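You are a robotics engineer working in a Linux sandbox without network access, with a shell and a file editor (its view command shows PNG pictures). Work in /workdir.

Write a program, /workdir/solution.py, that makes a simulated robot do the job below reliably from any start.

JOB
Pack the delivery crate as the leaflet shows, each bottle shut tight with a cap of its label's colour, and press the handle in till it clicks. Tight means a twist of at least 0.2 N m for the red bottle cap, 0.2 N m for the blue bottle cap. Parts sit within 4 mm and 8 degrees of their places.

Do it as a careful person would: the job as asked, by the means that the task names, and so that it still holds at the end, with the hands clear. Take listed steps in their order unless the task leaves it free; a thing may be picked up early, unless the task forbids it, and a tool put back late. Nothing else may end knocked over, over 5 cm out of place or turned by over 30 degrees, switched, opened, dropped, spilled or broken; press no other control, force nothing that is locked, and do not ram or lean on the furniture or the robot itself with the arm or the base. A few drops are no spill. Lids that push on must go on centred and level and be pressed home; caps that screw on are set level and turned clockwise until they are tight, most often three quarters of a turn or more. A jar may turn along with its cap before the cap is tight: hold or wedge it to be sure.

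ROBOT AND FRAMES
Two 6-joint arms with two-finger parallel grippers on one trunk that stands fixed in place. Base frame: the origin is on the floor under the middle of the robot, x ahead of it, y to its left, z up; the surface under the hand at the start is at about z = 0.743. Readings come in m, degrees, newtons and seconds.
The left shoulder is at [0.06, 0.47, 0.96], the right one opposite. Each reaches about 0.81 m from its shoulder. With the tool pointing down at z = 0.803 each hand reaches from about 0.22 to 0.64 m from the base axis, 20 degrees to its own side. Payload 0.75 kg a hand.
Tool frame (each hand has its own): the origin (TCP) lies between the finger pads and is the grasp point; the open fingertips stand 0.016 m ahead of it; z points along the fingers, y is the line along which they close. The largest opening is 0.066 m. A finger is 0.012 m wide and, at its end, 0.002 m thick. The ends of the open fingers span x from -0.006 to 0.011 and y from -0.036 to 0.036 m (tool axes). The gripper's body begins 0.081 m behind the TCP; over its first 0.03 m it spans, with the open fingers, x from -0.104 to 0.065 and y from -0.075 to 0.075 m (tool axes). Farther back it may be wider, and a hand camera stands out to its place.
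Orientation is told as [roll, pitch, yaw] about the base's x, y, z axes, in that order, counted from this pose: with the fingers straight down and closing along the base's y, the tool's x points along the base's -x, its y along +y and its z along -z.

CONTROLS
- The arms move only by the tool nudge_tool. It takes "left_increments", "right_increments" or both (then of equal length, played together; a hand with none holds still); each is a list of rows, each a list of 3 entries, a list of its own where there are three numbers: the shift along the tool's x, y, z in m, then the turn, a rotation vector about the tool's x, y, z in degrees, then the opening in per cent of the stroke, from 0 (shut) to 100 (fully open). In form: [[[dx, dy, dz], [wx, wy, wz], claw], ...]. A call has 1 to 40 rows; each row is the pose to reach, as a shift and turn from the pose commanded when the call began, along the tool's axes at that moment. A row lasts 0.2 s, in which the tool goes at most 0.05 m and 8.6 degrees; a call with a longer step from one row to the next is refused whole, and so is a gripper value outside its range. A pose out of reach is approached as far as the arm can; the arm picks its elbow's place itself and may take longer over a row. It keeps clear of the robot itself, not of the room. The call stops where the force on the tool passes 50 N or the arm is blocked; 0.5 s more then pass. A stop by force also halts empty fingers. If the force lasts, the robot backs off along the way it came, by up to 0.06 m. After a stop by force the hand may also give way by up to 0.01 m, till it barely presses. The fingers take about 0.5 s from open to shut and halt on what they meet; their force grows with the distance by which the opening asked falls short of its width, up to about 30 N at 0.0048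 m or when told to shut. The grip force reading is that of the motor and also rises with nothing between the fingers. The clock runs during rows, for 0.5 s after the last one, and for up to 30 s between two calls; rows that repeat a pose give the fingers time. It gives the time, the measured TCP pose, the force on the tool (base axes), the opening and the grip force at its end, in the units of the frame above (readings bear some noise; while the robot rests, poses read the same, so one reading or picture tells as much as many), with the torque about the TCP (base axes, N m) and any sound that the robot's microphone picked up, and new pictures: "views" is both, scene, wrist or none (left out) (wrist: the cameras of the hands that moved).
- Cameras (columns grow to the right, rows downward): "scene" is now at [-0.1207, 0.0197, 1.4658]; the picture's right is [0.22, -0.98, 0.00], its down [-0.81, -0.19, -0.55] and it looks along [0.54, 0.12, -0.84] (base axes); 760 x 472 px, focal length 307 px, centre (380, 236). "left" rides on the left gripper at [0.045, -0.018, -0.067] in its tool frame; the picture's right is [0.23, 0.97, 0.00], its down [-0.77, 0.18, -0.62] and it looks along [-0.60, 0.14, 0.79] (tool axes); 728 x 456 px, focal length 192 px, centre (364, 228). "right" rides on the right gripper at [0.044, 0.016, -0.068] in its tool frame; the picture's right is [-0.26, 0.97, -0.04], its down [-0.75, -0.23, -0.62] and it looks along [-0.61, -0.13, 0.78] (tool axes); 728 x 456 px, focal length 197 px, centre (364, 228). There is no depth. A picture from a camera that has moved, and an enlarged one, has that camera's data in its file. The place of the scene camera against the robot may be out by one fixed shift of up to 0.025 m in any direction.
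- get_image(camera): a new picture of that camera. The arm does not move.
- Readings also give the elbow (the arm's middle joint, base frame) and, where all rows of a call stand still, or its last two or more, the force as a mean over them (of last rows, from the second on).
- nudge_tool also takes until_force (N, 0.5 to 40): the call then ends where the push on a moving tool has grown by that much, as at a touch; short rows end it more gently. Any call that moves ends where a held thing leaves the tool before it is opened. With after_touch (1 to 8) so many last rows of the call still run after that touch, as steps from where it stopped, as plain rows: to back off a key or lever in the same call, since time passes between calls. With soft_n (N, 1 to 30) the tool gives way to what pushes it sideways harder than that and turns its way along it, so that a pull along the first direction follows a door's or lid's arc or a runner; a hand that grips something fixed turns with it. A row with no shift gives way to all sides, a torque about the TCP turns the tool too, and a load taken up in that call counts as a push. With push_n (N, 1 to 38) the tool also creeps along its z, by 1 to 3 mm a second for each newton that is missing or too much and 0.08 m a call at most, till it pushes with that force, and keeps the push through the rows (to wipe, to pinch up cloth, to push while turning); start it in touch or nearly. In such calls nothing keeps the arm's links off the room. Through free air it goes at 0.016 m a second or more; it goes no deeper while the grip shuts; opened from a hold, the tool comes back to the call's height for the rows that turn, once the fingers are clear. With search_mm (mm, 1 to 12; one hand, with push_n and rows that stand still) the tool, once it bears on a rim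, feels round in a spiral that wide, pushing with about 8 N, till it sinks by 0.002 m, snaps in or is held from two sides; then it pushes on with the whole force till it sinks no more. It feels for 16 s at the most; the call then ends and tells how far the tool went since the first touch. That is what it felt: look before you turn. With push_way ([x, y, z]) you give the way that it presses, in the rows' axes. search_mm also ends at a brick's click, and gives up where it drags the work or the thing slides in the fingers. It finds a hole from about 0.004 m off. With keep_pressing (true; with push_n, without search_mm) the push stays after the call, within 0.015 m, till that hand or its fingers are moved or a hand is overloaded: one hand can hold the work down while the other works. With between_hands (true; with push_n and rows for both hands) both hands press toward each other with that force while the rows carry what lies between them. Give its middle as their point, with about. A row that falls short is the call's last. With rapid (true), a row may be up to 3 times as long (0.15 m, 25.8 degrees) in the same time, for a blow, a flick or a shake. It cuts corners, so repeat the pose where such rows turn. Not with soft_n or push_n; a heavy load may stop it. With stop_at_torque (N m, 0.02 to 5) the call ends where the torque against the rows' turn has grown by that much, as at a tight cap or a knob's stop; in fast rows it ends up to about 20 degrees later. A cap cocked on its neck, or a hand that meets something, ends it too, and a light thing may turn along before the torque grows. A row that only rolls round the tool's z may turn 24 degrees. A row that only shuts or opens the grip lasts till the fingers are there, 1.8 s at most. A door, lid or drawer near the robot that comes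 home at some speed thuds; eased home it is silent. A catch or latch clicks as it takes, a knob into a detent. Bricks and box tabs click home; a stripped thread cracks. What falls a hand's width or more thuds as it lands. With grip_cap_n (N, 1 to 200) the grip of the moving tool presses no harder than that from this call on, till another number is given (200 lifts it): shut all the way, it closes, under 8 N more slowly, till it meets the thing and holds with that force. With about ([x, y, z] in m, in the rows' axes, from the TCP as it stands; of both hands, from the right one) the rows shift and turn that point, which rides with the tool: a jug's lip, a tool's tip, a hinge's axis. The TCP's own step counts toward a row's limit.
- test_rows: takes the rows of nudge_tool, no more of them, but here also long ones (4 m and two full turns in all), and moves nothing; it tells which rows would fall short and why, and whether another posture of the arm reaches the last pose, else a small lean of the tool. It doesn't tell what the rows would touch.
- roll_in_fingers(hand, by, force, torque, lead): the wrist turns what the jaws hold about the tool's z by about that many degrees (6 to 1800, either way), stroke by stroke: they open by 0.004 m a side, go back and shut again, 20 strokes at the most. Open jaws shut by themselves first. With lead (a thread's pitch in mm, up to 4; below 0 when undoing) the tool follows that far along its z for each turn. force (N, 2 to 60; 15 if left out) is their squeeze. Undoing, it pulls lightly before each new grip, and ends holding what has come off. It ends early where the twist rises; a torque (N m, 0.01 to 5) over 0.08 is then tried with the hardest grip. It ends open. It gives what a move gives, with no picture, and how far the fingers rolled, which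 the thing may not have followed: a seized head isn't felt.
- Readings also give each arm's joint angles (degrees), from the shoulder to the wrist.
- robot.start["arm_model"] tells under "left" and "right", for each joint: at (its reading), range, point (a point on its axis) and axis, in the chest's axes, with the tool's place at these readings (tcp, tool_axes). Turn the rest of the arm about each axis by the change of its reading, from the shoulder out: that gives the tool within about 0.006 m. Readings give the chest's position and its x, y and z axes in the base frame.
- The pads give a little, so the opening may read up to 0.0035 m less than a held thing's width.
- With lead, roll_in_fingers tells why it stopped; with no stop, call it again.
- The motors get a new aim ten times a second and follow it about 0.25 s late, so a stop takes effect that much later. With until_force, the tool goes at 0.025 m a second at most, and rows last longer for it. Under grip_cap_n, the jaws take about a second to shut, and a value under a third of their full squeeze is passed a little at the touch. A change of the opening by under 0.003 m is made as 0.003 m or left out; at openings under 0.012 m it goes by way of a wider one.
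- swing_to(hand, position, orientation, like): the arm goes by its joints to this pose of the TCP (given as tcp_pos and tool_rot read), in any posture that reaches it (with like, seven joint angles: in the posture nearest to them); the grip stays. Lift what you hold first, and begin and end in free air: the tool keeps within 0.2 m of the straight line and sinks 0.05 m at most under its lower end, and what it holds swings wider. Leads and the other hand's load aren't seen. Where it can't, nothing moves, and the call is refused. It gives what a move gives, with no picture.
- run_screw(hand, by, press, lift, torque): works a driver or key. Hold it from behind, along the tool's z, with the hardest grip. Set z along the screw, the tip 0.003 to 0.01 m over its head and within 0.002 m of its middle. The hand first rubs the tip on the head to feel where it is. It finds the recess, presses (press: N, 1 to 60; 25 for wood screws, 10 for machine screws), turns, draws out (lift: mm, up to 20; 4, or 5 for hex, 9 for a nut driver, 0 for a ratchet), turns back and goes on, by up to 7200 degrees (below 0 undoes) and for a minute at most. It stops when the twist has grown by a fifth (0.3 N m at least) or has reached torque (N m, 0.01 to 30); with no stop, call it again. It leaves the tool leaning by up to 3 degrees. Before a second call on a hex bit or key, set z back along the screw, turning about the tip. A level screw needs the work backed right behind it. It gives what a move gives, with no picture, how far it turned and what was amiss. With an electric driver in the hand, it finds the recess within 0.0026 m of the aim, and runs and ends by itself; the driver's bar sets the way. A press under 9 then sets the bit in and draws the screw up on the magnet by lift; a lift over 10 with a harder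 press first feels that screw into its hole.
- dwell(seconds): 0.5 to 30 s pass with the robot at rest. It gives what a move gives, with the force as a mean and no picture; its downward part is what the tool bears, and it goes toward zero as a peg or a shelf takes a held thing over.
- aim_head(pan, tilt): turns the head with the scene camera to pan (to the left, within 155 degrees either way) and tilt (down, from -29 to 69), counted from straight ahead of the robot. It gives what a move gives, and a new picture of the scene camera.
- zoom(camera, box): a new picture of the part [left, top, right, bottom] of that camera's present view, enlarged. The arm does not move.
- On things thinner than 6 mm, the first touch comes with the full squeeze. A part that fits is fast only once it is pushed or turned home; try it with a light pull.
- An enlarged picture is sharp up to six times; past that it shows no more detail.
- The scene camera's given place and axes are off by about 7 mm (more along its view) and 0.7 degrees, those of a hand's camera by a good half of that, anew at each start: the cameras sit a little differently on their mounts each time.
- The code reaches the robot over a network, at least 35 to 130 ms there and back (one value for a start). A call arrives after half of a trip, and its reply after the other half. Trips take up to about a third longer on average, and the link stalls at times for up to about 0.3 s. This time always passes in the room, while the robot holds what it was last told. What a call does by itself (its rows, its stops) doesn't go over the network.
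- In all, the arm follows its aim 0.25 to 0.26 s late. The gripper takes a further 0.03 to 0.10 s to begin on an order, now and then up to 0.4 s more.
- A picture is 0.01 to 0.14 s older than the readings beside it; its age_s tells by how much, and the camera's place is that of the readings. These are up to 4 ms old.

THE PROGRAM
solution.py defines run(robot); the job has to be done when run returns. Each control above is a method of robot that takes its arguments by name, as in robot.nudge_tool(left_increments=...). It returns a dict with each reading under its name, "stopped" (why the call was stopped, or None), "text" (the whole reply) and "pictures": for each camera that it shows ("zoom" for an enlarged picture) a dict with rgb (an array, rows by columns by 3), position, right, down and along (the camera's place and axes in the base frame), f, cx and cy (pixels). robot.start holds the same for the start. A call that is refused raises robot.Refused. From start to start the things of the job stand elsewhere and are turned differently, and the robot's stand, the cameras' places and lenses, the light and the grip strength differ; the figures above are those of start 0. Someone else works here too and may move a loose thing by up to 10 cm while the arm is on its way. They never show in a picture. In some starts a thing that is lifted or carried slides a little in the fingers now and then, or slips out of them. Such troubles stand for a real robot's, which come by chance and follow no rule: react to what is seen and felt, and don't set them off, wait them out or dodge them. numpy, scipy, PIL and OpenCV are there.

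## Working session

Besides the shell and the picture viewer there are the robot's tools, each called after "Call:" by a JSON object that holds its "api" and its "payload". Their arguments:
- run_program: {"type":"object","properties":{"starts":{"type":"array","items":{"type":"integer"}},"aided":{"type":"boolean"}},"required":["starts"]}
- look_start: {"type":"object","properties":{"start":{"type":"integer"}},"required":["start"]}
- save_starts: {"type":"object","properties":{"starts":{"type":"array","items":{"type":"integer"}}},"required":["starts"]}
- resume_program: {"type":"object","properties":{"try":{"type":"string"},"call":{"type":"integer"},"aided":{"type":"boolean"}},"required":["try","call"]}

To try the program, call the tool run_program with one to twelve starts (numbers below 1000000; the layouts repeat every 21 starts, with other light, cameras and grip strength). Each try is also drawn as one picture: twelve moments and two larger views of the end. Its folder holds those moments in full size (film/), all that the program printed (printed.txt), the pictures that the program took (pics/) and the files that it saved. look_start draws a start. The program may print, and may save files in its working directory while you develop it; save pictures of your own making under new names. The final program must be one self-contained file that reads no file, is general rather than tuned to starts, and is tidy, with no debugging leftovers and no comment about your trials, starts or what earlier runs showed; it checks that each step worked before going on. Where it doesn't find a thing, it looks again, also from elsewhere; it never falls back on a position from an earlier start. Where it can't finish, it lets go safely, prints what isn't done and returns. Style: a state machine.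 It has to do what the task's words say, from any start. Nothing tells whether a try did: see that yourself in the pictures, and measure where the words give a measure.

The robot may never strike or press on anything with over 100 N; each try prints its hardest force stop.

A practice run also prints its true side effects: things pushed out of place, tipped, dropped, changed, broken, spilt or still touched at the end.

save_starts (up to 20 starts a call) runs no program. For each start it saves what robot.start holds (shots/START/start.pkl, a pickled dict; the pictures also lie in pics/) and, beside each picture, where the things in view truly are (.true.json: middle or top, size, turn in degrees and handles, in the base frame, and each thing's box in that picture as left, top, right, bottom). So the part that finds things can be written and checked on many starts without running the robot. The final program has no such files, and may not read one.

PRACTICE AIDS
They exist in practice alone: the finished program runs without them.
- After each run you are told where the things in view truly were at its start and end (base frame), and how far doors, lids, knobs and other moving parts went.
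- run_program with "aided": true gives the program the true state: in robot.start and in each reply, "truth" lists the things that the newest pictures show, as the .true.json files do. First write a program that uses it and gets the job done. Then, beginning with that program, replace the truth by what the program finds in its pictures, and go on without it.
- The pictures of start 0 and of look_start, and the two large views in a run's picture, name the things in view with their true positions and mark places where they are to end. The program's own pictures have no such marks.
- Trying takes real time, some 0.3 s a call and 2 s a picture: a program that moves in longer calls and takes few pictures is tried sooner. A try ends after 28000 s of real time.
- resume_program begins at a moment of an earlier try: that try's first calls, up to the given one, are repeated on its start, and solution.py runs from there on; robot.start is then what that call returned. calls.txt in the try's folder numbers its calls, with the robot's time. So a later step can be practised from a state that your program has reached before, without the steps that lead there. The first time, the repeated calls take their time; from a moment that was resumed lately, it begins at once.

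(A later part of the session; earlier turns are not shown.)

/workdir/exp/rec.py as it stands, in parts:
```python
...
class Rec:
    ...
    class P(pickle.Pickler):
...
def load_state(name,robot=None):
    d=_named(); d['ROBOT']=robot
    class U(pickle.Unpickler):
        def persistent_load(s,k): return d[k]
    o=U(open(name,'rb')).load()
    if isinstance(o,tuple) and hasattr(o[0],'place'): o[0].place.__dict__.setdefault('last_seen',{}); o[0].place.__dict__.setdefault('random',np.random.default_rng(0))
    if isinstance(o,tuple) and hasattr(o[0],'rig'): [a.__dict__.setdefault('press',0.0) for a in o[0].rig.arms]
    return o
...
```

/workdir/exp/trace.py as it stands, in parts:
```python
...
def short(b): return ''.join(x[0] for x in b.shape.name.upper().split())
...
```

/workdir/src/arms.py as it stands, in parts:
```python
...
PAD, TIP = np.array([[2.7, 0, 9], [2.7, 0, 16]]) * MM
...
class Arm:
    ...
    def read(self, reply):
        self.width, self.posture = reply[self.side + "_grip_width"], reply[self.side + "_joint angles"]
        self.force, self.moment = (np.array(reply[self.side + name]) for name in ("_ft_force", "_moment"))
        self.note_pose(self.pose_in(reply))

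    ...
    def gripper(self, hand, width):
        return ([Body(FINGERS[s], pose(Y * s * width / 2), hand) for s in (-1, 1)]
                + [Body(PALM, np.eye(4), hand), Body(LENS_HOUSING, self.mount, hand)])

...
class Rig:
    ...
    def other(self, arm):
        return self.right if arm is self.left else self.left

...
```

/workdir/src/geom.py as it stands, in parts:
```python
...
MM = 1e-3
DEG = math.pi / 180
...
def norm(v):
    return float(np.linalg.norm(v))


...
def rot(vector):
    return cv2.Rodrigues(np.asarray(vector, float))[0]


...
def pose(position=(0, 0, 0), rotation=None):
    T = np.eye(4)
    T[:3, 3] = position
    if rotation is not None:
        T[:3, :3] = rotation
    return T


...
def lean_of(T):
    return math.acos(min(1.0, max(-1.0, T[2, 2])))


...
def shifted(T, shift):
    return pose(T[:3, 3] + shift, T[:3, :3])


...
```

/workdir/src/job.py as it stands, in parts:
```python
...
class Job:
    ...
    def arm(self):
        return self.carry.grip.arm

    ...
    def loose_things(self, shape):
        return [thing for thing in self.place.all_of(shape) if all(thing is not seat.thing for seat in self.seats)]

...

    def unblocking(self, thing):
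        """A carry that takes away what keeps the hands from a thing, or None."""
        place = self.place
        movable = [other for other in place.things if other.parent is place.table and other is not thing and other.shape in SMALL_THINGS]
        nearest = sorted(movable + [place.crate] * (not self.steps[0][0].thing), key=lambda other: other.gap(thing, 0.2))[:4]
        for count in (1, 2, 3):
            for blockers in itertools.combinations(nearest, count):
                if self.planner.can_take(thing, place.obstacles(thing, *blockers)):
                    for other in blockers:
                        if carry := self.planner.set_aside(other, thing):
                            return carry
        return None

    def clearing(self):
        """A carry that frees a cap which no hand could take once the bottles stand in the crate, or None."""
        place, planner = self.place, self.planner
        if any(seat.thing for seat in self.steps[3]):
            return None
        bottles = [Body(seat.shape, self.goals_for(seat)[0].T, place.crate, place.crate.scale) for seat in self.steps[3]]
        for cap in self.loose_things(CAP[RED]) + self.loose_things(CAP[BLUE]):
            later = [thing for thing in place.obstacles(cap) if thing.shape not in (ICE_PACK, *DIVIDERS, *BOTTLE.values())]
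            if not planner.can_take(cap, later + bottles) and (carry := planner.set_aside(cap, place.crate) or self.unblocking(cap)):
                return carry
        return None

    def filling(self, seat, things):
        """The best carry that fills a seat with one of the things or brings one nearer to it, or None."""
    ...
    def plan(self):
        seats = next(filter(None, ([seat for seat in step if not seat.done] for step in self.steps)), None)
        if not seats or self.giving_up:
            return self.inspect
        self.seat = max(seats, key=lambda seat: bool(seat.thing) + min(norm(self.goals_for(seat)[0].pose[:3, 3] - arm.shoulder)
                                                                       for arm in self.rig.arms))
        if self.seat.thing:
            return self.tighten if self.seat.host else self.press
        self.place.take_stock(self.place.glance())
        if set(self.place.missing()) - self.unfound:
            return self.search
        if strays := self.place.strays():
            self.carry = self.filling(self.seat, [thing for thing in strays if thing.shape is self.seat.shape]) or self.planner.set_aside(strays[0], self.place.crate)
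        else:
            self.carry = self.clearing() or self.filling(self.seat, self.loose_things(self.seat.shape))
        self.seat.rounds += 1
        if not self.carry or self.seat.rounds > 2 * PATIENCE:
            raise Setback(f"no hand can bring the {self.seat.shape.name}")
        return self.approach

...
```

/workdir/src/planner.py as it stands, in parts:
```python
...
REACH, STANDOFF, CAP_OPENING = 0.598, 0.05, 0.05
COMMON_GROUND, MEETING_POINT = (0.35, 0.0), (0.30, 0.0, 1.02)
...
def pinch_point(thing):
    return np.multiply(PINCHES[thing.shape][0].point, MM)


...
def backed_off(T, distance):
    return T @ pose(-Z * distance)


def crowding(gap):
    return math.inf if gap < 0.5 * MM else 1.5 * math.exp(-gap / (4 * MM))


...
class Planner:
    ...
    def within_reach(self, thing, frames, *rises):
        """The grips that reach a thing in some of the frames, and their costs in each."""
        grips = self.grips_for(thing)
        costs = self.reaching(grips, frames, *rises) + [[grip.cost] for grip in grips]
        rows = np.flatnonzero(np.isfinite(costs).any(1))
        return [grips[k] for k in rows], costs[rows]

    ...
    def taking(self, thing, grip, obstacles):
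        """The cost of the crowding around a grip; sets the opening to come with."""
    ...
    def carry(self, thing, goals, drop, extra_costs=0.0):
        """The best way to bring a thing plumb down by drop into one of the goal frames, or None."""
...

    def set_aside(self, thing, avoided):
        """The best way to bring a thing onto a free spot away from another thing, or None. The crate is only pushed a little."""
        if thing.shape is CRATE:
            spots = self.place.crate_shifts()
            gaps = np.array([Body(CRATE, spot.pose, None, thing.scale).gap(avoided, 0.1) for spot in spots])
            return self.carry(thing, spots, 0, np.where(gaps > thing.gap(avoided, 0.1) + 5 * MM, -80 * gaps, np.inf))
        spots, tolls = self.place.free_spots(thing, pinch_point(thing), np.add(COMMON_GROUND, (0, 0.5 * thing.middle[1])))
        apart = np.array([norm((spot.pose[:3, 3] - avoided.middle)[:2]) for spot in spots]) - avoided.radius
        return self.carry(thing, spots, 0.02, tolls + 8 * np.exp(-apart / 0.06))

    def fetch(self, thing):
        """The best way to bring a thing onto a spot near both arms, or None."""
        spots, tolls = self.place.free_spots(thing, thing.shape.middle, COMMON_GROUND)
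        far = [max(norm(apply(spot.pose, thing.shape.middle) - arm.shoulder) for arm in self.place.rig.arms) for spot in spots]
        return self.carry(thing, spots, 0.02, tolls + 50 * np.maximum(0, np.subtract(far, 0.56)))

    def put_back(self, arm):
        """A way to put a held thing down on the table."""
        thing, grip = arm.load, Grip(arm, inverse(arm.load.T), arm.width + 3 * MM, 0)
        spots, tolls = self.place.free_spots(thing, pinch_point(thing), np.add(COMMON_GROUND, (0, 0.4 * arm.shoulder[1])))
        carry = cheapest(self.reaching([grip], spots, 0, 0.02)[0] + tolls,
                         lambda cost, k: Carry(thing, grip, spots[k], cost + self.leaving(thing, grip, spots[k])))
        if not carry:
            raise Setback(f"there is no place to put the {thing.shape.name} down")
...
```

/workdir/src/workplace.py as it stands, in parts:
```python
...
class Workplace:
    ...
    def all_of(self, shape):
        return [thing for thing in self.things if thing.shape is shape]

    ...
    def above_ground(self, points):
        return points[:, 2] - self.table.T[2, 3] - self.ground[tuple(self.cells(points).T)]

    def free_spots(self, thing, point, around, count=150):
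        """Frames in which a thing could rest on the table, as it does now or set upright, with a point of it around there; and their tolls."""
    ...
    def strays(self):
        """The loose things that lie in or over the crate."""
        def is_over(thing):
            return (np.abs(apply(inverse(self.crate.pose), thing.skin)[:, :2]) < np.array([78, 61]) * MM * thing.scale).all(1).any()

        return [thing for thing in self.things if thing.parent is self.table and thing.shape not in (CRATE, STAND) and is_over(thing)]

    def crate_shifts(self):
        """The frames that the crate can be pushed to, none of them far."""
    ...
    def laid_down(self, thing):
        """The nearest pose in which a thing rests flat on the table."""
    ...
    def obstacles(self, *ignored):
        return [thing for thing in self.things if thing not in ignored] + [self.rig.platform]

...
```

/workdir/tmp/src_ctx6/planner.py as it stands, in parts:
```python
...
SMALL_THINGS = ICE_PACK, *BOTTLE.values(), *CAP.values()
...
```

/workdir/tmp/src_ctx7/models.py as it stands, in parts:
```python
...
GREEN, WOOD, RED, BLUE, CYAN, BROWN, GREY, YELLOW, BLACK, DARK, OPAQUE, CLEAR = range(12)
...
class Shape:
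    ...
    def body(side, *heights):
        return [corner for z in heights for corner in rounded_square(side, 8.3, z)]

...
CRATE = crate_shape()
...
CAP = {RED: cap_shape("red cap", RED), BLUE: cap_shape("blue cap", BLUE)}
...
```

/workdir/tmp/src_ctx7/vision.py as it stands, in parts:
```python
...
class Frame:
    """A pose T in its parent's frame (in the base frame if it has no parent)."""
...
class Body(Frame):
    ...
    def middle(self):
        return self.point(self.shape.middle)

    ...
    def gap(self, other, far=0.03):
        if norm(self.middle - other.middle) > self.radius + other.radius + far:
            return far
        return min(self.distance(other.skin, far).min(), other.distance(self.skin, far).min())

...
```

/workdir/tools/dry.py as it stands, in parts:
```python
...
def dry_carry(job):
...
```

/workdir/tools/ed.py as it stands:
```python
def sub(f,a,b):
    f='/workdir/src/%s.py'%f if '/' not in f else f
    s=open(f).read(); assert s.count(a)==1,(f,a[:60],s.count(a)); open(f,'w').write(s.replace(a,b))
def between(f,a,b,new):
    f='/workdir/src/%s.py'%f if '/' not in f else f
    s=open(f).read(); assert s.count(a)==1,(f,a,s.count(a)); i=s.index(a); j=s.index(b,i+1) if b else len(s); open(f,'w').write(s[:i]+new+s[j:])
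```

```bash
cd /workdir; cat src/workplace.py
```

```text
# ---------------------------------------------------------------- the workplace

WORK_SPACE = np.array(list(itertools.product((0.19, 0.75), (-0.40, 0.55), (0.73, 0.88))))
# Where the left hand looks around (the right one mirrors it): x, y, z, heading and tilt.
LOOKOUTS = ((0.30, 0.42, 1.02, -35, 0), (0.44, 0.38, 1.00, -105, 0), (0.45, 0.14, 1.00, -140, 0),
            (0.40, 0.04, 1.02, -40, 35), (0.29, 0.06, 1.00, 55, 0), (0.24, 0.24, 1.00, -10, 12))
GROUND_GRID = np.stack(np.meshgrid(np.arange(0, 96), np.arange(-75, 76), indexing="ij"), axis=-1) * 0.01
UPRIGHT, ON_FACE, ON_SIDE = np.eye(3), rot(X * math.pi / 2), rot(Y * math.pi / 2)
LANDMARKS = {HANDLE: 1, ICE_PACK: 2, BOTTLE[BLUE]: 2, BOTTLE[RED]: 2, CAP[RED]: 2, CAP[BLUE]: 2}
SMALL_THINGS = ICE_PACK, *BOTTLE.values(), *CAP.values()
KIT = {CRATE: 1, **LANDMARKS, LONG_DIVIDER: 1, SHORT_DIVIDER: 2, STAND: 1}
HAND_SPREAD = loose(1.2 * MM, 0.25 * DEG)


class Workplace:
    """What stands where on the table, as the cameras tell it."""

    def __init__(self, rig):
        self.rig, self.table, self.crate, self.things = rig, Frame(pose(Z * 0.74)), None, []
        self.top, self.ground, self.last_seen = None, None, {}
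        self.random = np.random.default_rng(0)

    def overview(self):
        """The scene camera's picture of the whole work space, and its four quarters enlarged."""
        box = self.rig.box_around(WORK_SPACE)
        size = (box[2:] - box[:2]) * 0.54
        corners = itertools.product(*zip(box[:2], box[2:] - size))
        return self.rig.shoot(box=box), [self.rig.shoot(box=np.r_[corner, corner + size]) for corner in corners]

    def tour(self, arm):
        """Take the hand from lookout to lookout, with a picture from each."""
        side = np.sign(arm.shoulder[1])
        for x, y, z, heading, tilt in LOOKOUTS:
            T = pose((x, y * side, z), tool_axes(heading * side * DEG, tilt * DEG))
            arm.follow(arm.sweep(arm.q, joints_for(arm.shoulder, T)))
            yield self.rig.shoot(arm), arm.q
        arm.follow(arm.sweep(arm.q, arm.home))

    def survey(self):
        """Find everything, and learn how the cameras and arms truly stand."""
        rig = self.rig
        rig.aim_head(5, 50)
        for arm in [None] + rig.arms:
            rig.balance(arm, self.table.T[2, 3])
        overview, tiles = self.overview()
        self.learn(overview, tiles, {arm: list(self.tour(arm)) for arm in rig.arms})

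    def learn(self, overview, tiles, tours):
        self.find_crate(overview, tiles)
        for shape in LANDMARKS:
            self.find(shape, overview, tiles, least=0.6)
        views = self.calibrate(tiles, tours)
        self.things = [t for t in self.things if t is self.crate or support(t, sharpest(views, t.middle), self.things)[0] > 0.4]
        for view in [overview] + views:
            for shape in KIT:
                self.find(shape, view, tiles + views)
        for thing in self.things[1:]:
            share = support(thing, sharpest(tiles + views, thing.middle), self.things)[0]
            if share < 0.75 or thing.shape in DIVIDERS:
                self.things.remove(thing)
                for view in [overview] + sharpest(views, thing.middle, 2) * (share < 0.75):
                    self.find(thing.shape, view, tiles + views, share)
                self.things += [thing] * (thing.shape in self.missing())
        self.map_ground([overview] + views)
        return views

    def find_crate(self, view, pictures):
        crates = [crate for _, crate in hunt(CRATE, UPRIGHT, 1.0, self.table, view, pictures, [])[:3]]
        for crate in crates:
            fit(pictures, [crate], [Unknown(crate, sliding(0.01, 6 * DEG)), UnknownScale([crate], 0.05)], [], (8, 6, 4, 3, 2, 1))
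        crates = [crate for crate in crates if support(crate, pictures, [])[0] > 0.5]
        if not crates:
            raise Setback("the crate is not in sight")
        self.crate = max(crates, key=lambda crate: support(crate, pictures, [])[0])
        self.things = [self.crate]

    def all_of(self, shape):
        return [thing for thing in self.things if thing.shape is shape]

    def missing(self):
        return [shape for shape, count in KIT.items() for _ in range(count - len(self.all_of(shape)))]

    def find(self, shape, view, pictures, least=0.45):
        """Add the missing things of a shape that the view leads to."""
        while shape in self.missing():
            found = hunt(shape, ON_FACE if shape is HANDLE else UPRIGHT, self.crate.scale, self.table, view, pictures, self.things)
            found = [(share, body) for share, body in found if share > least and self.has_room(body)]
            if not found:
                return
            self.things.append(max(found, key=lambda item: item[0])[1])

    def glance(self):
        """A picture from each camera, where it is."""
        return [self.rig.shoot(box=self.rig.box_around(WORK_SPACE))] + [self.steadied(self.rig.shoot(arm)) for arm in self.rig.arms]

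    def take_stock(self, views):
        """Check that the things on the table stand where they stood, and strike off those that are gone."""
        for thing in [thing for thing in self.things if thing.parent is self.table]:
            share, length = support(thing, views, self.things)
            if length > 20 and share < 0.55:
                closer = [self.close_up(None, thing)] + sharpest([view for view in views if view.eye.parent], thing.middle, 3)
                if thing is self.crate:
                    self.track_crate(closer)
                elif self.refit(thing, sliding(4 * MM, 5 * DEG), closer) < 0.4 and support(thing, closer, self.things)[1] > 30:
                    self.lose(thing)

    def lose(self, thing):
        self.last_seen[thing.shape] = thing.middle
        self.things.remove(thing)

    def track_crate(self, pictures):
        """Follow the crate if it has been pushed or turned."""
        for spread in (sliding(5 * MM, 4 * DEG), sliding(0.02, 8 * DEG)):
            share, length = support(self.crate, pictures, self.things)
            if length > 100 and share < 0.5:
                self.refit(self.crate, spread, pictures)

    def search(self, effort):
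        """Seek the missing things: at first from where the cameras are, with more effort from the lookouts and less strictly."""
        overview, tiles = self.overview()
        tours = [self.tour(arm) if effort % 2 else [(self.rig.shoot(arm), arm.q)] for arm in self.rig.arms]
        views = [self.steadied(view) for tour in tours for view, _ in tour]
        self.take_stock(tiles + views)
        missing = self.missing()
        for shape in missing:
            self.rummage(shape, tiles + views, 0.4 + 0.23 * 0.6 ** effort)
        if effort % 2 and self.missing() != missing:
            self.map_ground([overview] + views)

    def leads(self, shape, clues):
        """Some spots where a shape's colour shows unaccounted for, those near where it was last seen first."""
        heights = self.table.T[2, 3] + np.array([4, 12, 25, 40, 60, 80, 100, 120, 145]) * MM
        grid = np.array([(x, y, z) for x, y in GROUND_GRID[ndimage.binary_closing(self.top, iterations=6)] for z in heights])
        votes = np.array([clue.at(grid, shape.colour) for clue in clues])
        promise = votes.sum(0) / (np.count_nonzero(votes, axis=0) + 2) * np.where(self.above_ground(grid) > 0, 1, 0.3)
        if shape in self.last_seen:
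            promise *= 0.25 + 0.75 * np.exp(-((grid - self.last_seen[shape]) ** 2).sum(1) / 0.2 ** 2)
        while promise.max() > 0.08:
            near = np.linalg.norm(grid - grid[promise.argmax()], axis=1) < 0.015 + min(0.04, shape.radius)
            yield np.average(grid[near], 0, np.maximum(promise[near], 0) ** 3)
            promise[near] = 0

    def rummage(self, shape, pictures, least):
        """Add a thing that may have fallen any way."""
        def tried(T, flat):
            body = Body(shape, inverse(self.table.T) @ T, self.table, self.crate.scale)
            return self.settle(body, witnesses[-5:], flat), body

        clues, found = {picture: Clues(picture, shape, self.things) for picture in pictures}, [(least, None)]
        for spot in itertools.islice(self.leads(shape, clues.values()), 5):
            witnesses, trials = sharpest(pictures, spot, 7), []
            for rest in (UPRIGHT, ON_FACE, ON_SIDE, None, None) * (len(witnesses) > 1):
                T = tumble(shape, self.crate.scale, rest, self.table.T[2, 3], spot, [clues[p] for p in witnesses], self.things, self.random)
                trials += [tried(T @ upright(0, 0, 0, turn), rest is not None) for turn in (0, math.pi / 4)[:1 + (shape.symmetry == 4)]]
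            for k in range(8 * bool(trials)):
                trials.sort(key=lambda trial: -trial[0])
                if 0.35 < trials[0][0] < 0.68:
                    body, step = trials[k % 2][1], self.random.normal(size=6) * loose(7 * MM, 8 * DEG)
                    trials.append(tried(nudged(pose(body.middle), step) @ shifted(body.pose, -body.middle), False))
            found = sorted(found + trials, key=lambda trial: -trial[0])
            if found[0][0] > max(least, 0.62):
                break
        self.things += filter(None, found[0][1:])

    def settle(self, body, pictures, flat=True):
        """Fit a body that was just found, whichever end up suits the pictures better. Gives how likely it is to lie so."""
        spread, trials = sliding(4 * MM, 6 * DEG, 2 * MM) if flat else loose(4 * MM, 6 * DEG), []
        for _ in range(2):
            seek(body, spread * loose(1.7, 1), pictures, [body], self.things, 600, body.middle)
            fit(pictures, [body], [Unknown(body, spread, body.middle)], self.things, (4, 3, 2, 1), 200)
            share, length = support(body, pictures, self.things)
            cue = -hollowness(body, pictures) if body.shape in CAP.values() else gain(body, pictures, self.things)
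            trials.append((share * length / (length + 15), cue, body.T))
            body.T = body.T @ pose(2 * body.shape.middle * body.scale, rot(X * math.pi))
        share, _, body.T = max(trials, key=lambda trial: trial[abs(trials[0][0] - trials[1][0]) < 0.1])
        height, gap = body.skin[:, 2].min() - self.table.T[2, 3], min(min(body.gap(thing), thing.distance(body.point(body.shape.core)).min() * 3) for thing in self.things)
        afloat = min(gap, height if flat else gap) > 5 * MM
        return share - 0.05 * (not flat) - 0.15 * (afloat or self.above_ground(body.middle[None])[0] < 0) + 20 * min(0, height + 3 * MM, gap + 4 * MM)

    def steadied(self, view):
        """A hand's view, with the hand fitted to the things that it shows."""
        things = [thing for thing in self.things if thing.rides_on(self.table)]
        fit([view], things, [Unknown(view.eye.parent, HAND_SPREAD)], self.things, (4, 2, 1), 100)
        return view

    def has_room(self, body):
        return not any(body.overlaps(thing) for thing in self.things if {thing.shape, body.shape} - set(DIVIDERS) != {STAND})

    def locate_camera(self, arm, views):
        """Find the hand camera's place from the fingers, which alone stay sharp in a blend of its views."""
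        blend = {**self.rig.lenses[arm.side], "rgb": np.mean([view.rgb / view.level for view in views], axis=0) * 130}
        picture, fingers = Picture(blend, arm.eye, 1, []), arm.parts()[:2]
        seek(arm.eye, loose(3 * MM, 0), [picture], fingers, fingers)
        fit([picture], fingers, [Unknown(arm.eye, loose(4 * MM, 0.2 * DEG))], fingers, (4, 2, 1, 1))
        arm.mount = arm.eye.T
        for view in views:
            view.eye.T = arm.mount

    def agreement(self, picture):
        outlines = [Outline(thing, picture, self.things, 150) for thing in self.things]
        return sum(o.agreement() * o.length for o in outlines) / (sum(o.length for o in outlines) + 20)

    def align(self, view):
        """Move a view's hand till the things lie where the view shows them; tells whether they do."""
        hand, start = view.eye.parent, view.eye.parent.T
        for shift, count in ((0.012, 1200), (0.02, 4000)):
            hand.T = start
            seek(hand, loose(shift, 3 * DEG), [view], self.things, self.things, count, apply(start, -HAND * Z))
            fit([view], self.things, [Unknown(hand, loose(0.015, 3 * DEG))], self.things, (6, 4, 2, 1), 150)
            if self.agreement(view) > 0.5:
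                return True
        return False

    def calibrate(self, tiles, tours):
        """Fit the arms' errors, the scene camera, the table and the things to all views at once."""
        rig, views, linkages, offsets = self.rig, [], [], []
        for arm, tour in tours.items():
            self.locate_camera(arm, [view for view, _ in tour])
            tour = [(view, q) for view, q in tour if self.align(view)]
            if len(tour) < 3:
                raise Setback(f"the {arm.side} hand's views do not match the scene")
            views += [view for view, _ in tour]
            linkages.append(UnknownLinkage(arm.linkage, [(view.eye.parent, q) for view, q in tour]))
            offsets += [apply(arm.tool(q), -HAND * Z) - apply(view.eye.parent.T, -HAND * Z) for view, q in tour]
        for frame in [rig.head, self.table] + [view.eye.parent for view in views]:
            frame.T = shifted(frame.T, np.median(offsets, axis=0))
        for linkage in linkages:
            linkage.follow_hands()
        wobbles = [Unknown(view.eye, loose(0.4 * MM, 0.1 * DEG)) for view in views]
        for reaches in ((8, 6, 4), (3, 2, 1, 1)):
            unknowns = [Unknown(rig.head, loose(0.015, 1 * DEG)), Unknown(self.table, np.r_[0.01 * Z, 0, 0, 0]),
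                        UnknownScale(self.things, 0.02)] + [Unknown(thing, sliding(5 * MM, 3 * DEG)) for thing in self.things]
            fit(tiles + views, self.things, unknowns + linkages + wobbles, self.things, reaches, 120)
        for arm in rig.arms:
            arm.hand.T = arm.tool(arm.q)
        return views

    def map_ground(self, views):
        """Note how high the strange things reach: those that hide the table and are no part of the kit."""
        def sights(places, height):
            points = np.c_[places, np.full(len(places), self.table.T[2, 3] + height)]
            green, strange = np.zeros((2, len(points)), int)
            for view in views:
                eye, (pixels, depth) = view.eye.pose[:3, 3], view.project(points)
                rows = np.flatnonzero(view.contains(pixels) & (depth > 0.05) & (unit(points - eye)[:, 2] < -0.3))
                rows = rows[cast(eye, points[rows] - eye, self.things + view.robot_parts)[1] < 0]
                off_green = view.outside_of(GREEN, pixels[rows])
                green[rows] += off_green < -1
                strange[rows] += off_green > 1
            return green, strange

        places = GROUND_GRID.reshape(-1, 2)
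        green, strange = sights(places, 0)
        self.top = ndimage.binary_fill_holes(ndimage.binary_opening(green.reshape(GROUND_GRID.shape[:2]) > 0))
        beyond_edge = self.top.cumsum(0).ravel() > 0
        covered = np.flatnonzero((strange > 4 * green) & (beyond_edge | (np.abs(places[:, 1]) > 0.58)))
        heights = np.zeros(len(places))
        for height in np.arange(0.015, 0.3, 0.015):
            heights[covered] = height
            green, strange = sights(places[covered], height)
            covered = covered[strange > 6 * green]
        self.ground = ndimage.grey_opening(heights.reshape(self.top.shape), 3)

    def cells(self, points):
        return np.round((points[..., :2] - GROUND_GRID[0, 0]) / 0.01).astype(np.int32).clip(0, np.array(self.ground.shape, np.int32) - 1)

    def above_ground(self, points):
        return points[:, 2] - self.table.T[2, 3] - self.ground[tuple(self.cells(points).T)]

    def free_spots(self, thing, point, around, count=150):
        """Frames in which a thing could rest on the table, as it does now or set upright, with a point of it around there; and their tolls."""
        taken = np.uint8(~self.top | (self.ground > 0) | (GROUND_GRID[..., 0] < 0.2))
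        for other in self.things:
            if other is not thing:
                cv2.fillConvexPoly(taken, cv2.convexHull(self.cells(other.skin)[:, ::-1].copy()), 1)
        room, random = ndimage.distance_transform_edt(1 - taken) * 0.01, np.random.default_rng(0)
        rests, spots, tolls = [self.laid_down(thing)], [], []
        rests += [pose(Z * self.table.T[2, 3])] * (thing.shape in SMALL_THINGS and lean_of(rests[0]) > 1)
        for k, rest in enumerate(rests, 1):
            rest = shifted(rest, -apply(rest, point * thing.scale) * (1, 1, 0))
            for x, y, yaw in random.normal((*around, 0), (0.09, 0.1, 9), (8000, 3)):
                T = upright(x, y, 0, yaw) @ rest
                gap = room[tuple(self.cells(apply(T, thing.shape.skin[::3] * thing.scale)).T)].min()
                if gap > 0.015 and len(spots) < k * count:
                    spots.append(Frame(inverse(self.table.T) @ T, self.table))
                    tolls.append(3 * math.exp(-gap / 0.025) + 2 * (k < len(rests)))
        return spots, np.array(tolls)

    def strays(self):
        """The loose things that lie in or over the crate."""
        def is_over(thing):
            return (np.abs(apply(inverse(self.crate.pose), thing.skin)[:, :2]) < np.array([78, 61]) * MM * thing.scale).all(1).any()

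        return [thing for thing in self.things if thing.parent is self.table and thing.shape not in (CRATE, STAND) and is_over(thing)]

    def crate_shifts(self):
        """The frames that the crate can be pushed to, none of them far."""
        spots = []
        for heading in range(0, 360, 20):
            for distance in (0.01, 0.02, 0.03, 0.04):
                moved = Body(CRATE, shifted(self.crate.T, rot(Z * heading * DEG) @ X * distance), self.table, self.crate.scale)
                if min(moved.gap(thing) for thing in self.obstacles(self.crate)) < 8 * MM:
                    break
                spots.append(moved)
        return spots

    def laid_down(self, thing):
        """The nearest pose in which a thing rests flat on the table."""
        T = thing.pose
        k = np.abs(T[2, :3]).argmax()
        up = T[:3, k] * np.sign(T[2, k])
        R = rot(unit(np.cross(up, Z)) * math.acos(min(1.0, up[2]))) @ T[:3, :3]
        x, y, _ = thing.middle - R @ thing.shape.middle * thing.scale
        return pose((x, y, self.table.T[2, 3] - (thing.shape.corners @ R[2]).min() * thing.scale), R)

    def clearance(self, movers, obstacles, far=0.02):
        """The least gap between some bodies and the obstacles or the ground."""
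        gaps = [self.above_ground(mover.skin).min() for mover in movers]
        middles, radii = np.array([o.middle for o in obstacles]), np.array([o.radius for o in obstacles])
        for mover in movers if min(gaps) > 0 else ():
            near = np.linalg.norm(middles - mover.middle, axis=1) < radii + mover.radius + far
            gaps += [mover.gap(obstacle, far) for obstacle in itertools.compress(obstacles, near)]
        return min(gaps + [far])

    def obstacles(self, *ignored):
        return [thing for thing in self.things if thing not in ignored] + [self.rig.platform]

    def close_up(self, watcher, *things):
        points = np.vstack([thing.point(thing.shape.corners) + 0.02 * way for thing in things for way in (X, -X, Y, -Y)])
        return self.rig.shoot(watcher, self.rig.box_around(points, watcher))

    def look(self, arm, *things):
        """Pictures from the two other cameras, enlarged on these things, and from the hand's own."""
        return [self.close_up(watcher, *things) for watcher in (None, self.rig.other(arm))] + [self.rig.shoot(arm)]

    def freedom(self, thing, spread):
        """A spread in base axes and its pivot; that of a held thing is given in its hand's axes, about the pads."""
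        for arm in self.rig.arms:
            if thing is arm.load:
                return np.kron(np.eye(2), arm.hand.T[:3, :3]) * spread, apply(arm.hand.T, PAD)
        return np.diag(spread), thing.middle

    def refit(self, thing, spread, pictures):
        """Fit a thing to the pictures, seeking it farther around if need be. Gives how well they bear it out."""
        def rated(handicap):
            share, length = support(thing, pictures, self.things)
            return share - handicap * (1 + 60 / (length + 1)), share, thing.T

        trials = [rated(0.01)]
        fit(pictures, [thing], [Unknown(thing, *self.freedom(thing, spread))], self.things, (4, 2, 1, 1), 250)
        trials.append(rated(0))
        for doubtful, width in ((0.7, 2.5), (0.5, 5)):
            if max(share for _, share, _ in trials) < doubtful:
                thing.T = trials[0][2]
                wide, pivot = self.freedom(thing, width * spread)
                seek(thing, wide, pictures, [thing], self.things, round(320 * width), pivot)
                fit(pictures, [thing], [Unknown(thing, *self.freedom(thing, spread))], self.things, (3, 2, 1), 250)
                trials += [trial for trial in [rated(0.032 * width)] if trial[1] > 0.52]
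        _, share, thing.T = max(trials, key=lambda trial: trial[0])
        return share

    def sight(self, arm, thing, spread, *beside):
        """Look at a thing: fit the hands to the things around it, then the thing itself. Gives how well it shows."""
        def fit_with_hands(bodies, unknowns, reaches):
            """A fit that is taken back where it puts a hand farther off than its joints can err."""
            before = [(unknown, unknown.value) for unknown in hands + unknowns]
            fit(pictures, bodies, hands + unknowns, self.things, reaches, 200)
            if max(norm(hand.value) for hand in hands) > 5:
                for unknown, value in before:
                    unknown.set(value)

        pictures = self.look(arm, thing, *beside)
        if beside:
            self.track_crate(pictures[:2])
        around = [other for other in self.things if other is not thing and other.rides_on(self.table) and other.shape not in DIVIDERS]
        around = sorted(around, key=lambda other: norm(other.middle - thing.middle) - 2 * other.radius)[:6]
        hands = [Unknown(picture.eye.parent, HAND_SPREAD) for picture in pictures if picture.eye.parent]
        places = [Unknown(other, sliding(2 * MM, 1 * DEG) if other in beside else sliding(0.4 * MM, 0.4 * DEG))
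                  for other in around if other.parent is self.table]
        fit_with_hands(around, places, (4, 2, 1))
        if self.refit(thing, spread, pictures) > 0.45:
            fit_with_hands(around + [thing], places + [Unknown(thing, *self.freedom(thing, 0.5 * spread))], (3, 1.5, 1))
        arm.trim = inverse(arm.linkage.tool(arm.q)) @ arm.hand.T
        return support(thing, pictures, self.things)[0]
```

```bash
cd /workdir/tools; cat mc.py; cat dry.py; cat t27.py
```

```text
# Monte Carlo dry runs of the planner: mc.py first last jitter_mm ; sample k uses layout k%21
exec(open('/workdir/tools/dev.py').read()); exec(open('/workdir/tools/dry.py').read())
LINK=np.load('/workdir/tmp/linkages.npy').reshape(-1,15)
def sample(k,jit):
    rnd=np.random.default_rng(k); job,_=load_state(f'/workdir/tmp/j{k%21}.pkl'); w=job.place
    for a in w.rig.arms: a.linkage.errors=rnd.normal(size=15)*LINK.std(0)*1.15; a.note_pose(forward(a.shoulder,a.home)[0])
    for t in w.things:
        if t.shape in (STAND,*DIVIDERS): continue
        T=t.T
        for _ in range(30):
            t.T=inverse(w.table.T)@nudged(pose(t.middle),rnd.normal(size=6)*sliding(jit*MM,jit*DEG*(.4 if t.shape in(CRATE,HANDLE) else 2)))@shifted(t.pose,-t.middle)
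            far=min(norm((t.middle-a.shoulder)[:2]) for a in w.rig.arms)
            if jit<2 or min(t.gap(o) for o in w.things if o is not t)>.015 and t.skin[:,0].min()>.19 and far<.73 and w.above_ground(t.skin).min()>-.002: break
            t.T=T
    return job
def dry(job,verbose=False):
    out=''
    while True:
        try:
            if job.plan().__name__!='approach': return out
            c=job.carry; r=dry_carry(job)
            if verbose or 'NOWAY' in r: out+=' | %s[%.0f]%s'%(short(c.thing),c.cost,r)
            if job.depth and job.seat.host:
                a,f,n=job.planner.stroke(c.thing); teleport(job,job.rig.other(a),job.rig.other(a).home); a.opening=a.width=CAP_OPENING
                P=c.thing.point(pinch_point(c.thing))+.025*Z; teleport(job,a,a.joints(pose(P)@f)); a.note_pose(forward(a.shoulder,a.joints(pose(P,rot(-Z*n*DEG*job.place.random.random()))@f))[0])
            if job.depth and job.seat.shape is HANDLE:
                a,T=job.planner.push(c.thing,Z*169.8*job.mm,.01); teleport(job,job.rig.other(a),job.rig.other(a).home); a.opening=a.width=.01
                teleport(job,a,a.joints(shifted(c.thing.pose@T,.02*Z))); teleport(job,a,a.home)
        except Setback as e: return out+' | FAIL %s %s'%(e,[t.middle[:2].round(2) for t in job.loose_things(job.seat.shape)])
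if __name__=='__main__':
    t0=time.time(); ks=range(int(sys.argv[1]),int(sys.argv[2]))
    for k in ks:
        out=dry(sample(k,float(sys.argv[3])),len(ks)==1)
        if out: print(k,'L%d'%(k%21),out,flush=True)
    print('done',len(ks),'%.0fs'%(time.time()-t0))
def teleport(job,arm,q):
    job.planner.route(arm,q); arm.note_pose(forward(arm.shoulder,q)[0])
def dry_carry(job):
    c=job.carry; t=c.thing; out=''
    while c:
        arm=c.grip.arm; o=job.rig.other(arm); job.carry=c
        out+=' %s w%.0f t%.0f/%.0f>%s'%(arm.side[0],c.grip.width/MM,180-lean_of(t.pose@c.grip.T)/DEG,180-lean_of(c.goal.pose@c.grip.T)/DEG,'air' if c.onward else 'SEAT' if job.depth else 'table%.0f'%(lean_of(c.goal.pose)/DEG))
        try:
            if not o.load and not o.at_home: teleport(job,o,o.home)
            arm.opening=arm.width=c.grip.opening; teleport(job,arm,arm.joints(backed_off(t.pose@c.grip.T,STANDOFF)))
            arm.note_pose(forward(arm.shoulder,arm.joints(t.pose@c.grip.T))[0]); arm.opening=0; arm.width=c.grip.width; t.put(t.pose,arm.hand); arm.load=t
            if o.load:
                o.load=None; o.opening=o.width=o.width+.02; o.note_pose(forward(o.shoulder,o.joints(backed_off(o.hand.T,STANDOFF)))[0]); teleport(job,o,o.home)
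            else: arm.note_pose(forward(arm.shoulder,arm.joints(shifted(arm.hand.T,.025*Z)))[0])
            teleport(job,arm,arm.joints(job.hand_at(0 if c.onward else job.hover)))
        except Setback as e: out+=' NOWAY(load %s)'%bool(arm.load); arm.load=t; o.load=None; t.T=inverse(c.grip.T)
        arm.note_pose(forward(arm.shoulder,arm.joints(job.hand_at(0)))[0])
        last,c=c,c.onward
    t.put(last.goal.pose,last.goal.parent); arm.load=None; arm.opening=arm.width=arm.width+.012; arm.note_pose(forward(arm.shoulder,arm.joints(backed_off(arm.hand.T,STANDOFF)))[0])
    if job.depth: job.seat.thing,job.seat.done=t,True
    return out
Workplace.glance=lambda w:[]; Workplace.take_stock=lambda w,v:0
exec(open('/workdir/tools/dev.py').read()); exec(open('/workdir/tools/dry.py').read())
for s in map(int,sys.argv[1:]):
    job,_=load_state(f'/workdir/tmp/j{s}.pkl'); w=job.place; out='%d:'%s; t0=time.time()
    while True:
        try:
            if job.plan().__name__!='approach': break
            c=job.carry; r=dry_carry(job)
            if c.cost>3.5 or 'SEAT' not in r or 'NOWAY' in r: out+=' | %s[%.0f]%s'%(short(c.thing),c.cost,r)
            if job.depth and job.seat.host:
                a,f,n=job.planner.stroke(c.thing)
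                if n<70 or lean_of(f)<145*DEG: out+=' | stroke t%.0f %d'%(180-lean_of(f)/DEG,n)
            if job.depth and job.seat.shape is HANDLE: job.planner.push(c.thing,Z*169.8*job.mm,.01)
        except Setback as e:
            out+=' | FAIL %s'%e; st=job.seat
            if not st.thing: g=job.goals_for(st)[0]; st.thing=job.loose_things(st.shape)[0]; st.thing.put(g.pose,g.parent)
            st.done=True
    print(out,'%.0fs'%(time.time()-t0),flush=True)
```

```bash
cd /workdir/tools; export OMP_NUM_THREADS=1; cat > t70.py <<'E'
exec(open('/workdir/tools/dev.py').read()); exec(open('/workdir/tools/dry.py').read())
job,_=load_state('/workdir/tmp/j12.pkl'); w=job.place; P=job.planner
for t in w.things: print(short(t), t.middle.round(3), '%.0f'%(np.arctan2(t.pose[1,0],t.pose[0,0])/DEG))
cap=max(w.all_of(CAP[BLUE]),key=lambda t:t.middle[0])
grips,costs=P.within_reach(cap,[cap],0,0.03); print(len(grips))
for g,c in zip(grips,costs):
    T=cap.pose@g.T
    print(g.arm.side, c.round(2), 'tilt %.0f'%(180-lean_of(T)/DEG), T[:3,2].round(2), T[:3,1].round(2), 'z',(g.T@np.r_[PAD,1])[2].round(4))
    for op in (g.width+.008,g.width+.014):
        print('   ',{short(o):round(1000*min(min(p.gap(o,0.02) for p in g.arm.gripper(Frame(backed_off(T,d)),op)) for d in (0,.02,STANDOFF))) for o in w.things if o is not cap and o.gap(cap,.25)<.2}, 'ground',round(1000*min(w.above_ground(p.skin).min() for p in g.arm.gripper(Frame(T),op))))
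sp=w.crate_shifts(); print(len(sp)); print([( (s.pose[:2,3]-w.crate.pose[:2,3])*1000).round().astype(int).tolist() for s in sp])
print({short(o):round(1000*w.crate.gap(o,.1)) for o in w.things if o is not w.crate})
c=P.set_aside(w.crate,cap); print(c and (c.cost,c.goal.pose[:2,3]-w.crate.pose[:2,3]))
E
python3 t70.py; ls ../runs/042_start1020/
```

```text
C [0.52 0.2  0.78] -116
H [ 0.46 -0.17  0.76] -83
IP [0.63 0.03 0.79] 153
IP [0.47 0.33 0.79] 29
RB [0.7  0.23 0.81] 24
RC [0.4  0.06 0.76] -0
RC [ 0.44 -0.03  0.76] -0
BC [0.68 0.1  0.76] -0
BC [0.36 0.   0.76] 0
S [0.35 0.37 0.76] 114
BB [0.54 0.43 0.81] 9
BB [ 0.65 -0.11  0.81] 17
RB [0.36 0.21 0.81] 56
LD [0.37 0.38 0.78] 111
SD [0.32 0.35 0.78] 114
SD [0.35 0.37 0.78] 114
2
left [2.18] tilt 50 [ 0.54 -0.54 -0.64] [0.71 0.7  0.  ] z 0.0102
    {'C': -8, 'H': 20, 'IP': 20, 'RB': 0, 'BB': 20} ground 2
    {'C': -8, 'H': 20, 'IP': 20, 'RB': 0, 'BB': 20} ground 2
left [2.19] tilt 50 [ 0.74 -0.2  -0.64] [0.26 0.96 0.  ] z 0.0102
    {'C': -7, 'H': 20, 'IP': 2, 'RB': 20, 'BB': 20} ground 2
    {'C': -7, 'H': 20, 'IP': 2, 'RB': 20, 'BB': 20} ground 2
63
[[10, 0], [20, 0], [30, 0], [9, 3], [19, 7], [28, 10], [38, 14], [8, 6], [15, 13], [23, 19], [31, 26], [5, 9], [10, 17], [15, 26], [20, 35], [2, 10], [3, 20], [5, 30], [-2, 10], [-3, 20], [-5, 9], [-10, 17], [-8, 6], [-15, 13], [-9, 3], [-19, 7], [-28, 10], [-10, 0], [-20, 0], [-30, 0], [-40, 0], [-9, -3], [-19, -7], [-28, -10], [-38, -14], [-8, -6], [-15, -13], [-23, -19], [-31, -26], [-5, -9], [-10, -17], [-15, -26], [-20, -35], [-2, -10], [-3, -20], [-5, -30], [-7, -39], [2, -10], [3, -20], [5, -30], [7, -39], [5, -9], [10, -17], [15, -26], [20, -35], [8, -6], [15, -13], [23, -19], [31, -26], [9, -3], [19, -7], [28, -10], [38, -14]]
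{'H': 100, 'IP': 25, 'RB': 39, 'RC': 100, 'BC': 100, 'S': 91, 'BB': 100, 'LD': 72, 'SD': 87}
None
calls.txt
film
film.png
log.pkl
printed.txt
s0.pkl
s105.pkl
s112.pkl
s113.pkl
s124.pkl
s132.pkl
s139.pkl
s142.pkl
s148.pkl
s155.pkl
s156.pkl
s167.pkl
s175.pkl
s182.pkl
s185.pkl
s191.pkl
s198.pkl
s199.pkl
s210.pkl
s218.pkl
s225.pkl
s228.pkl
s234.pkl
s241.pkl
s242.pkl
s248.pkl
s255.pkl
s258.pkl
s264.pkl
s271.pkl
s272.pkl
s283.pkl
s291.pkl
s298.pkl
s301.pkl
s307.pkl
s314.pkl
s315.pkl
s326.pkl
s334.pkl
s341.pkl
s344.pkl
s350.pkl
s357.pkl
s358.pkl
s369.pkl
s377.pkl
s384.pkl
s387.pkl
s395.pkl
s402.pkl
s403.pkl
s409.pkl
s416.pkl
s419.pkl
s427.pkl
s434.pkl
s435.pkl
s446.pkl
s454.pkl
s461.pkl
s464.pkl
s470.pkl
s477.pkl
s479.pkl
s490.pkl
s498.pkl
s505.pkl
s508.pkl
s514.pkl
s52.pkl
s521.pkl
s522.pkl
s533.pkl
s539.pkl
s546.pkl
s56.pkl
s598.pkl
s602.pkl
s608.pkl
s615.pkl
s616.pkl
s62.pkl
s627.pkl
s633.pkl
s640.pkl
s69.pkl
s70.pkl
s706.pkl
s710.pkl
s714.pkl
s718.pkl
s721.pkl
s724.pkl
s727.pkl
s730.pkl
s736.pkl
s81.pkl
s89.pkl
s96.pkl
s99.pkl
solution.py
trace.txt
```

```bash
cd /workdir; export OMP_NUM_THREADS=1; PYTHONPATH=tools python3 - <<'E'
from ed import *
between('planner','    def set_aside(self, thing, avoided):','    def fetch(self, thing):','''    def set_aside(self, thing, avoided):
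        """The best way to bring a thing onto a free spot away from some bodies, or None. The crate is only moved a little."""
        if thing.shape is CRATE:
            spots = self.place.crate_shifts()
            now, *gaps = (min(crate.gap(body, 0.025) for body in avoided) for crate in [thing] + spots)
            return self.carry(thing, spots, 0.02, np.where(np.greater(gaps, now + 5 * MM), -80 * np.array(gaps), np.inf))
        spots, tolls = self.place.free_spots(thing, pinch_point(thing), np.add(COMMON_GROUND, (0, 0.5 * thing.middle[1])))
        apart = np.array([min(norm((spot.pose[:3, 3] - body.middle)[:2]) - body.radius for body in avoided) for spot in spots])
        return self.carry(thing, spots, 0.02, tolls + 8 * np.exp(-apart / 0.06))

    def make_room(self, thing, movable):
        """A carry that takes away one of the fewest movable things that keep the hands from a thing, or None."""
        grips, costs = self.within_reach(thing, [thing], 0, 0.03)
        options = []
        for k in np.argsort(costs[:, 0])[:200]:
            if self.taking(thing, grips[k], self.place.obstacles(thing, *movable)) < 1.5:
                hands = [Frame(backed_off(thing.pose @ grips[k].T, distance)) for distance in (0, 0.02, STANDOFF)]
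                room = [part for hand in hands for part in grips[k].arm.gripper(hand, grips[k].width + 0.014)]
                options.append(([other for other in movable if min(other.gap(part) for part in room) < 5 * MM], room))
        options.sort(key=lambda option: len(option[0]))
        return next(filter(None, (self.set_aside(other, room) for blockers, room in options[:8] for other in blockers)), None)

''')
between('job','    def unblocking(self, thing):','    def clearing(self):','''    def unblocking(self, thing):
        """A carry that takes away a small thing, or the crate while it is empty, to make room around a thing; or None."""
        movable = [other for shape in SMALL_THINGS for other in self.loose_things(shape) if other is not thing]
        return self.planner.make_room(thing, movable + [self.place.crate] * (not self.steps[0][0].thing))

''')
sub('job','planner.set_aside(cap, place.crate)','planner.set_aside(cap, [place.crate])')
sub('job','''            self.carry = self.filling(self.seat, [thing for thing in strays if thing.shape is self.seat.shape]) or self.planner.set_aside(strays[0], self.place.crate)
''','''            fitting = [thing for thing in strays if thing.shape is self.seat.shape]
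            self.carry = self.filling(self.seat, fitting) or self.planner.set_aside(strays[0], [self.place.crate])
''')
E
cat tools/ed.py; sed -n '/def set_aside/,/def fetch/p' src/planner.py | tail -5; cd tools; python3 t27.py 12 8 14
```

```text
def sub(f,a,b):
    f='/workdir/src/%s.py'%f if '/' not in f else f
    s=open(f).read(); assert s.count(a)==1,(f,a[:60],s.count(a)); open(f,'w').write(s.replace(a,b))
def between(f,a,b,new):
    f='/workdir/src/%s.py'%f if '/' not in f else f
    s=open(f).read(); assert s.count(a)==1,(f,a,s.count(a)); i=s.index(a); j=s.index(b,i+1) if b else len(s); open(f,'w').write(s[:i]+new+s[j:])
                options.append(([other for other in movable if min(other.gap(part) for part in room) < 5 * MM], room))
        options.sort(key=lambda option: len(option[0]))
        return next(filter(None, (self.set_aside(other, room) for blockers, room in options[:8] for other in blockers)), None)

    def fetch(self, thing):
12: | RB[3] l w28 t40/40>table0 | IP[5] l w24 t40/40>table0 | C[1] l w11 t0/0>table0 | BB[4] r w28 t40/40>table0 | FAIL no hand can bring the blue cap | H[7] r w18 t10/58>air l w18 t49/18>SEAT 22s
8: | RC[5] l w37 t20/20>table0 | RB[3] r w31 t10/10>table0 | RB[4] r w31 t50/50>SEAT | H[5] r w21 t10/54>air l w21 t41/30>SEAT 23s
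14: | C[0] l w11 t0/0>table0 | BC[4] r w34 t40/40>SEAT | H[5] r w19 t20/54>air l w19 t45/20>SEAT 25s
```

```bash
cd /workdir/tools; export OMP_NUM_THREADS=1; cat > t70.py <<'E'
exec(open('/workdir/tools/dev.py').read()); exec(open('/workdir/tools/dry.py').read())
job,_=load_state('/workdir/tmp/j12.pkl'); w=job.place; P=job.planner
cap=max(w.all_of(CAP[BLUE]),key=lambda t:t.middle[0])
def show():
    grips,costs=P.within_reach(cap,[cap],0,0.03)
    for g,c in zip(grips[:6],costs):
        T=cap.pose@g.T; op=g.width+.014
        print('  ',g.arm.side, c.round(2), 'tilt %.0f'%(180-lean_of(T)/DEG), T[:3,2].round(2),{short(o):round(1000*min(min(p.gap(o,0.02) for p in g.arm.gripper(Frame(backed_off(T,d)),op)) for d in (0,.02,STANDOFF))) for o in w.things if o is not cap and o.gap(cap,.25)<.2}, 'ground',round(1000*min(w.above_ground(p.skin).min() for p in g.arm.gripper(Frame(T),op)),1), 'taking %.2f'%P.taking(cap,g,w.obstacles(cap)))
show()
for _ in range(6):
    job.plan(); c=job.carry; m=c.thing.middle; r=dry_carry(job); print(short(c.thing),r,m.round(3),c.thing.middle.round(3)); show()
E
python3 t70.py
```

```text
   left [2.18] tilt 50 [ 0.54 -0.54 -0.64] {'C': -8, 'H': 20, 'IP': 20, 'RB': 0, 'BB': 20} ground 1.6 taking inf
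   left [2.19] tilt 50 [ 0.74 -0.2  -0.64] {'C': -7, 'H': 20, 'IP': 2, 'RB': 20, 'BB': 20} ground 1.6 taking inf
RB  l w28 t40/40>table0 [0.7  0.23 0.81] [0.49 0.51 0.81]
   left [2.18] tilt 50 [ 0.54 -0.54 -0.64] {'C': -8, 'H': 20, 'IP': 20, 'BB': 20} ground 1.6 taking inf
   left [2.19] tilt 50 [ 0.74 -0.2  -0.64] {'C': -7, 'H': 20, 'IP': 2, 'BB': 20} ground 1.6 taking inf
IP  l w24 t40/40>table0 [0.63 0.03 0.79] [ 0.34 -0.05  0.79]
   left [2.18] tilt 50 [ 0.54 -0.54 -0.64] {'C': -8, 'H': 20, 'BB': 20} ground 1.6 taking inf
   left [2.19] tilt 50 [ 0.74 -0.2  -0.64] {'C': -7, 'H': 20, 'BB': 20} ground 1.6 taking inf
C  l w11 t0/0>table0 [0.52 0.2  0.78] [0.53 0.23 0.78]
   left [2.18] tilt 50 [ 0.54 -0.54 -0.64] {'C': -3, 'H': 20, 'BB': 20} ground 1.6 taking inf
   left [2.19] tilt 50 [ 0.74 -0.2  -0.64] {'C': -1, 'H': 20, 'BB': 20} ground 1.6 taking inf
LD  l w6 t0/0>SEAT [0.37 0.38 0.78] [0.53 0.23 0.78]
   left [2.18] tilt 50 [ 0.54 -0.54 -0.64] {'C': -3, 'H': 20, 'BB': 20, 'LD': 20} ground 1.6 taking inf
   left [2.19] tilt 50 [ 0.74 -0.2  -0.64] {'C': -1, 'H': 20, 'BB': 20, 'LD': 20} ground 1.6 taking inf
SD  l w6 t0/0>SEAT [0.35 0.37 0.78] [0.52 0.21 0.78]
   left [2.18] tilt 50 [ 0.54 -0.54 -0.64] {'C': -3, 'H': 20, 'BB': 20, 'LD': 20, 'SD': -10} ground 1.6 taking inf
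   left [2.19] tilt 50 [ 0.74 -0.2  -0.64] {'C': -1, 'H': 20, 'BB': 20, 'LD': 20, 'SD': 9} ground 1.6 taking inf
SD  l w6 t0/0>SEAT [0.32 0.35 0.78] [0.54 0.24 0.78]
   left [2.18] tilt 50 [ 0.54 -0.54 -0.64] {'C': -3, 'H': 20, 'BB': 20, 'LD': 20, 'SD': -10} ground 1.6 taking inf
   left [2.19] tilt 50 [ 0.74 -0.2  -0.64] {'C': -1, 'H': 20, 'BB': 20, 'LD': 20, 'SD': 9} ground 1.6 taking inf
```

```bash
cd /workdir; export OMP_NUM_THREADS=1; PYTHONPATH=tools python3 - <<'E'
from ed import *
between('planner','''        if thing.shape is CRATE:
            spots = self.place.crate_shifts()''','        spots, tolls = self.place.free_spots(thing, pinch_point(thing), np.add(COMMON_GROUND, (0, 0.5','''        if thing.shape is CRATE:
            spots = self.place.crate_shifts()
            tolls = [3 * crowding(min(spot.gap(body) for body in avoided) - 5 * MM) + 25 * norm(spot.middle - thing.middle) for spot in spots]
            return self.carry(thing, spots, 0.02, np.array(tolls))
''')
between('workplace','    def crate_shifts(self):','    def laid_down(self, thing):','''    def crate_shifts(self):
        """The free frames near the crate's own in which it stays within easy reach."""
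        def remoteness(body):
            return min(norm((body.middle - arm.shoulder)[:2]) for arm in self.rig.arms)

        shifts = [rot(Z * heading * DEG) @ X * distance * MM for heading in range(0, 360, 15) for distance in range(10, 101, 10)]
        spots = [Body(CRATE, shifted(self.crate.T, shift), self.table, self.crate.scale) for shift in shifts]
        return [spot for spot in spots if remoteness(spot) < max(0.54, remoteness(self.crate)) and self.above_ground(spot.skin).min() > -MM
                and min(spot.gap(thing) for thing in self.obstacles(self.crate)) > 12 * MM]

''')
E
cd tools; python3 t70.py | grep -v tilt;  python3 t27.py 12 8 14
```

```text
RB  l w28 t40/40>table0 [0.7  0.23 0.81] [0.49 0.51 0.81]
IP  l w24 t40/40>table0 [0.63 0.03 0.79] [ 0.34 -0.05  0.79]
LD  l w6 t0/0>SEAT [0.37 0.38 0.78] [0.52 0.2  0.78]
SD  l w6 t0/0>SEAT [0.35 0.37 0.78] [0.52 0.18 0.78]
SD  l w6 t0/0>SEAT [0.32 0.35 0.78] [0.53 0.21 0.78]
IP  l w24 t10/10>SEAT [0.47 0.33 0.79] [0.55 0.18 0.8 ]
12: | RB[3] l w28 t40/40>table0 | IP[5] l w24 t40/40>table0 | BB[4] r w28 t40/40>table0 | FAIL no hand can bring the blue cap | H[6] r w18 t10/71>air l w18 t35/18>SEAT 21s
8: | RC[5] l w37 t20/20>table0 | RB[3] r w31 t10/10>table0 | RB[4] r w31 t50/50>SEAT | H[5] r w21 t10/54>air l w21 t41/30>SEAT 22s
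14: | FAIL no hand can bring the blue cap | H[5] r w19 t20/54>air l w19 t45/20>SEAT 32s
```

```bash
cd /workdir/tools; export OMP_NUM_THREADS=1; cat > t70.py <<'E'
exec(open('/workdir/tools/dev.py').read()); exec(open('/workdir/tools/dry.py').read())
for L in (12,14):
    job,_=load_state(f'/workdir/tmp/j{L}.pkl'); w=job.place; P=job.planner
    print(L,len(w.crate_shifts()), w.above_ground(w.crate.skin).min(), [norm((w.crate.middle-a.shoulder)[:2]).round(3) for a in w.rig.arms])
    sp=w.crate_shifts()
    c=P.carry(w.crate,sp,0.02); print(c and c.cost)
    print((w.ground>0).sum())
E
python3 t70.py; grep -n "def gap" -A12 ../src/models.py ../src/geom.py
```

```text
Traceback (most recent call last):
  File "/workdir/tools/t70.py", line 4, in <module>
    print(L,len(w.crate_shifts()), w.above_ground(w.crate.skin).min(), [norm((w.crate.middle-a.shoulder)[:2]).round(3) for a in w.rig.arms])
                                                                        ^^^^^^^^^^^^^^^^^^^^^^^^^^^^^^^^^^^^^^^^^^^
AttributeError: 'float' object has no attribute 'round'
```

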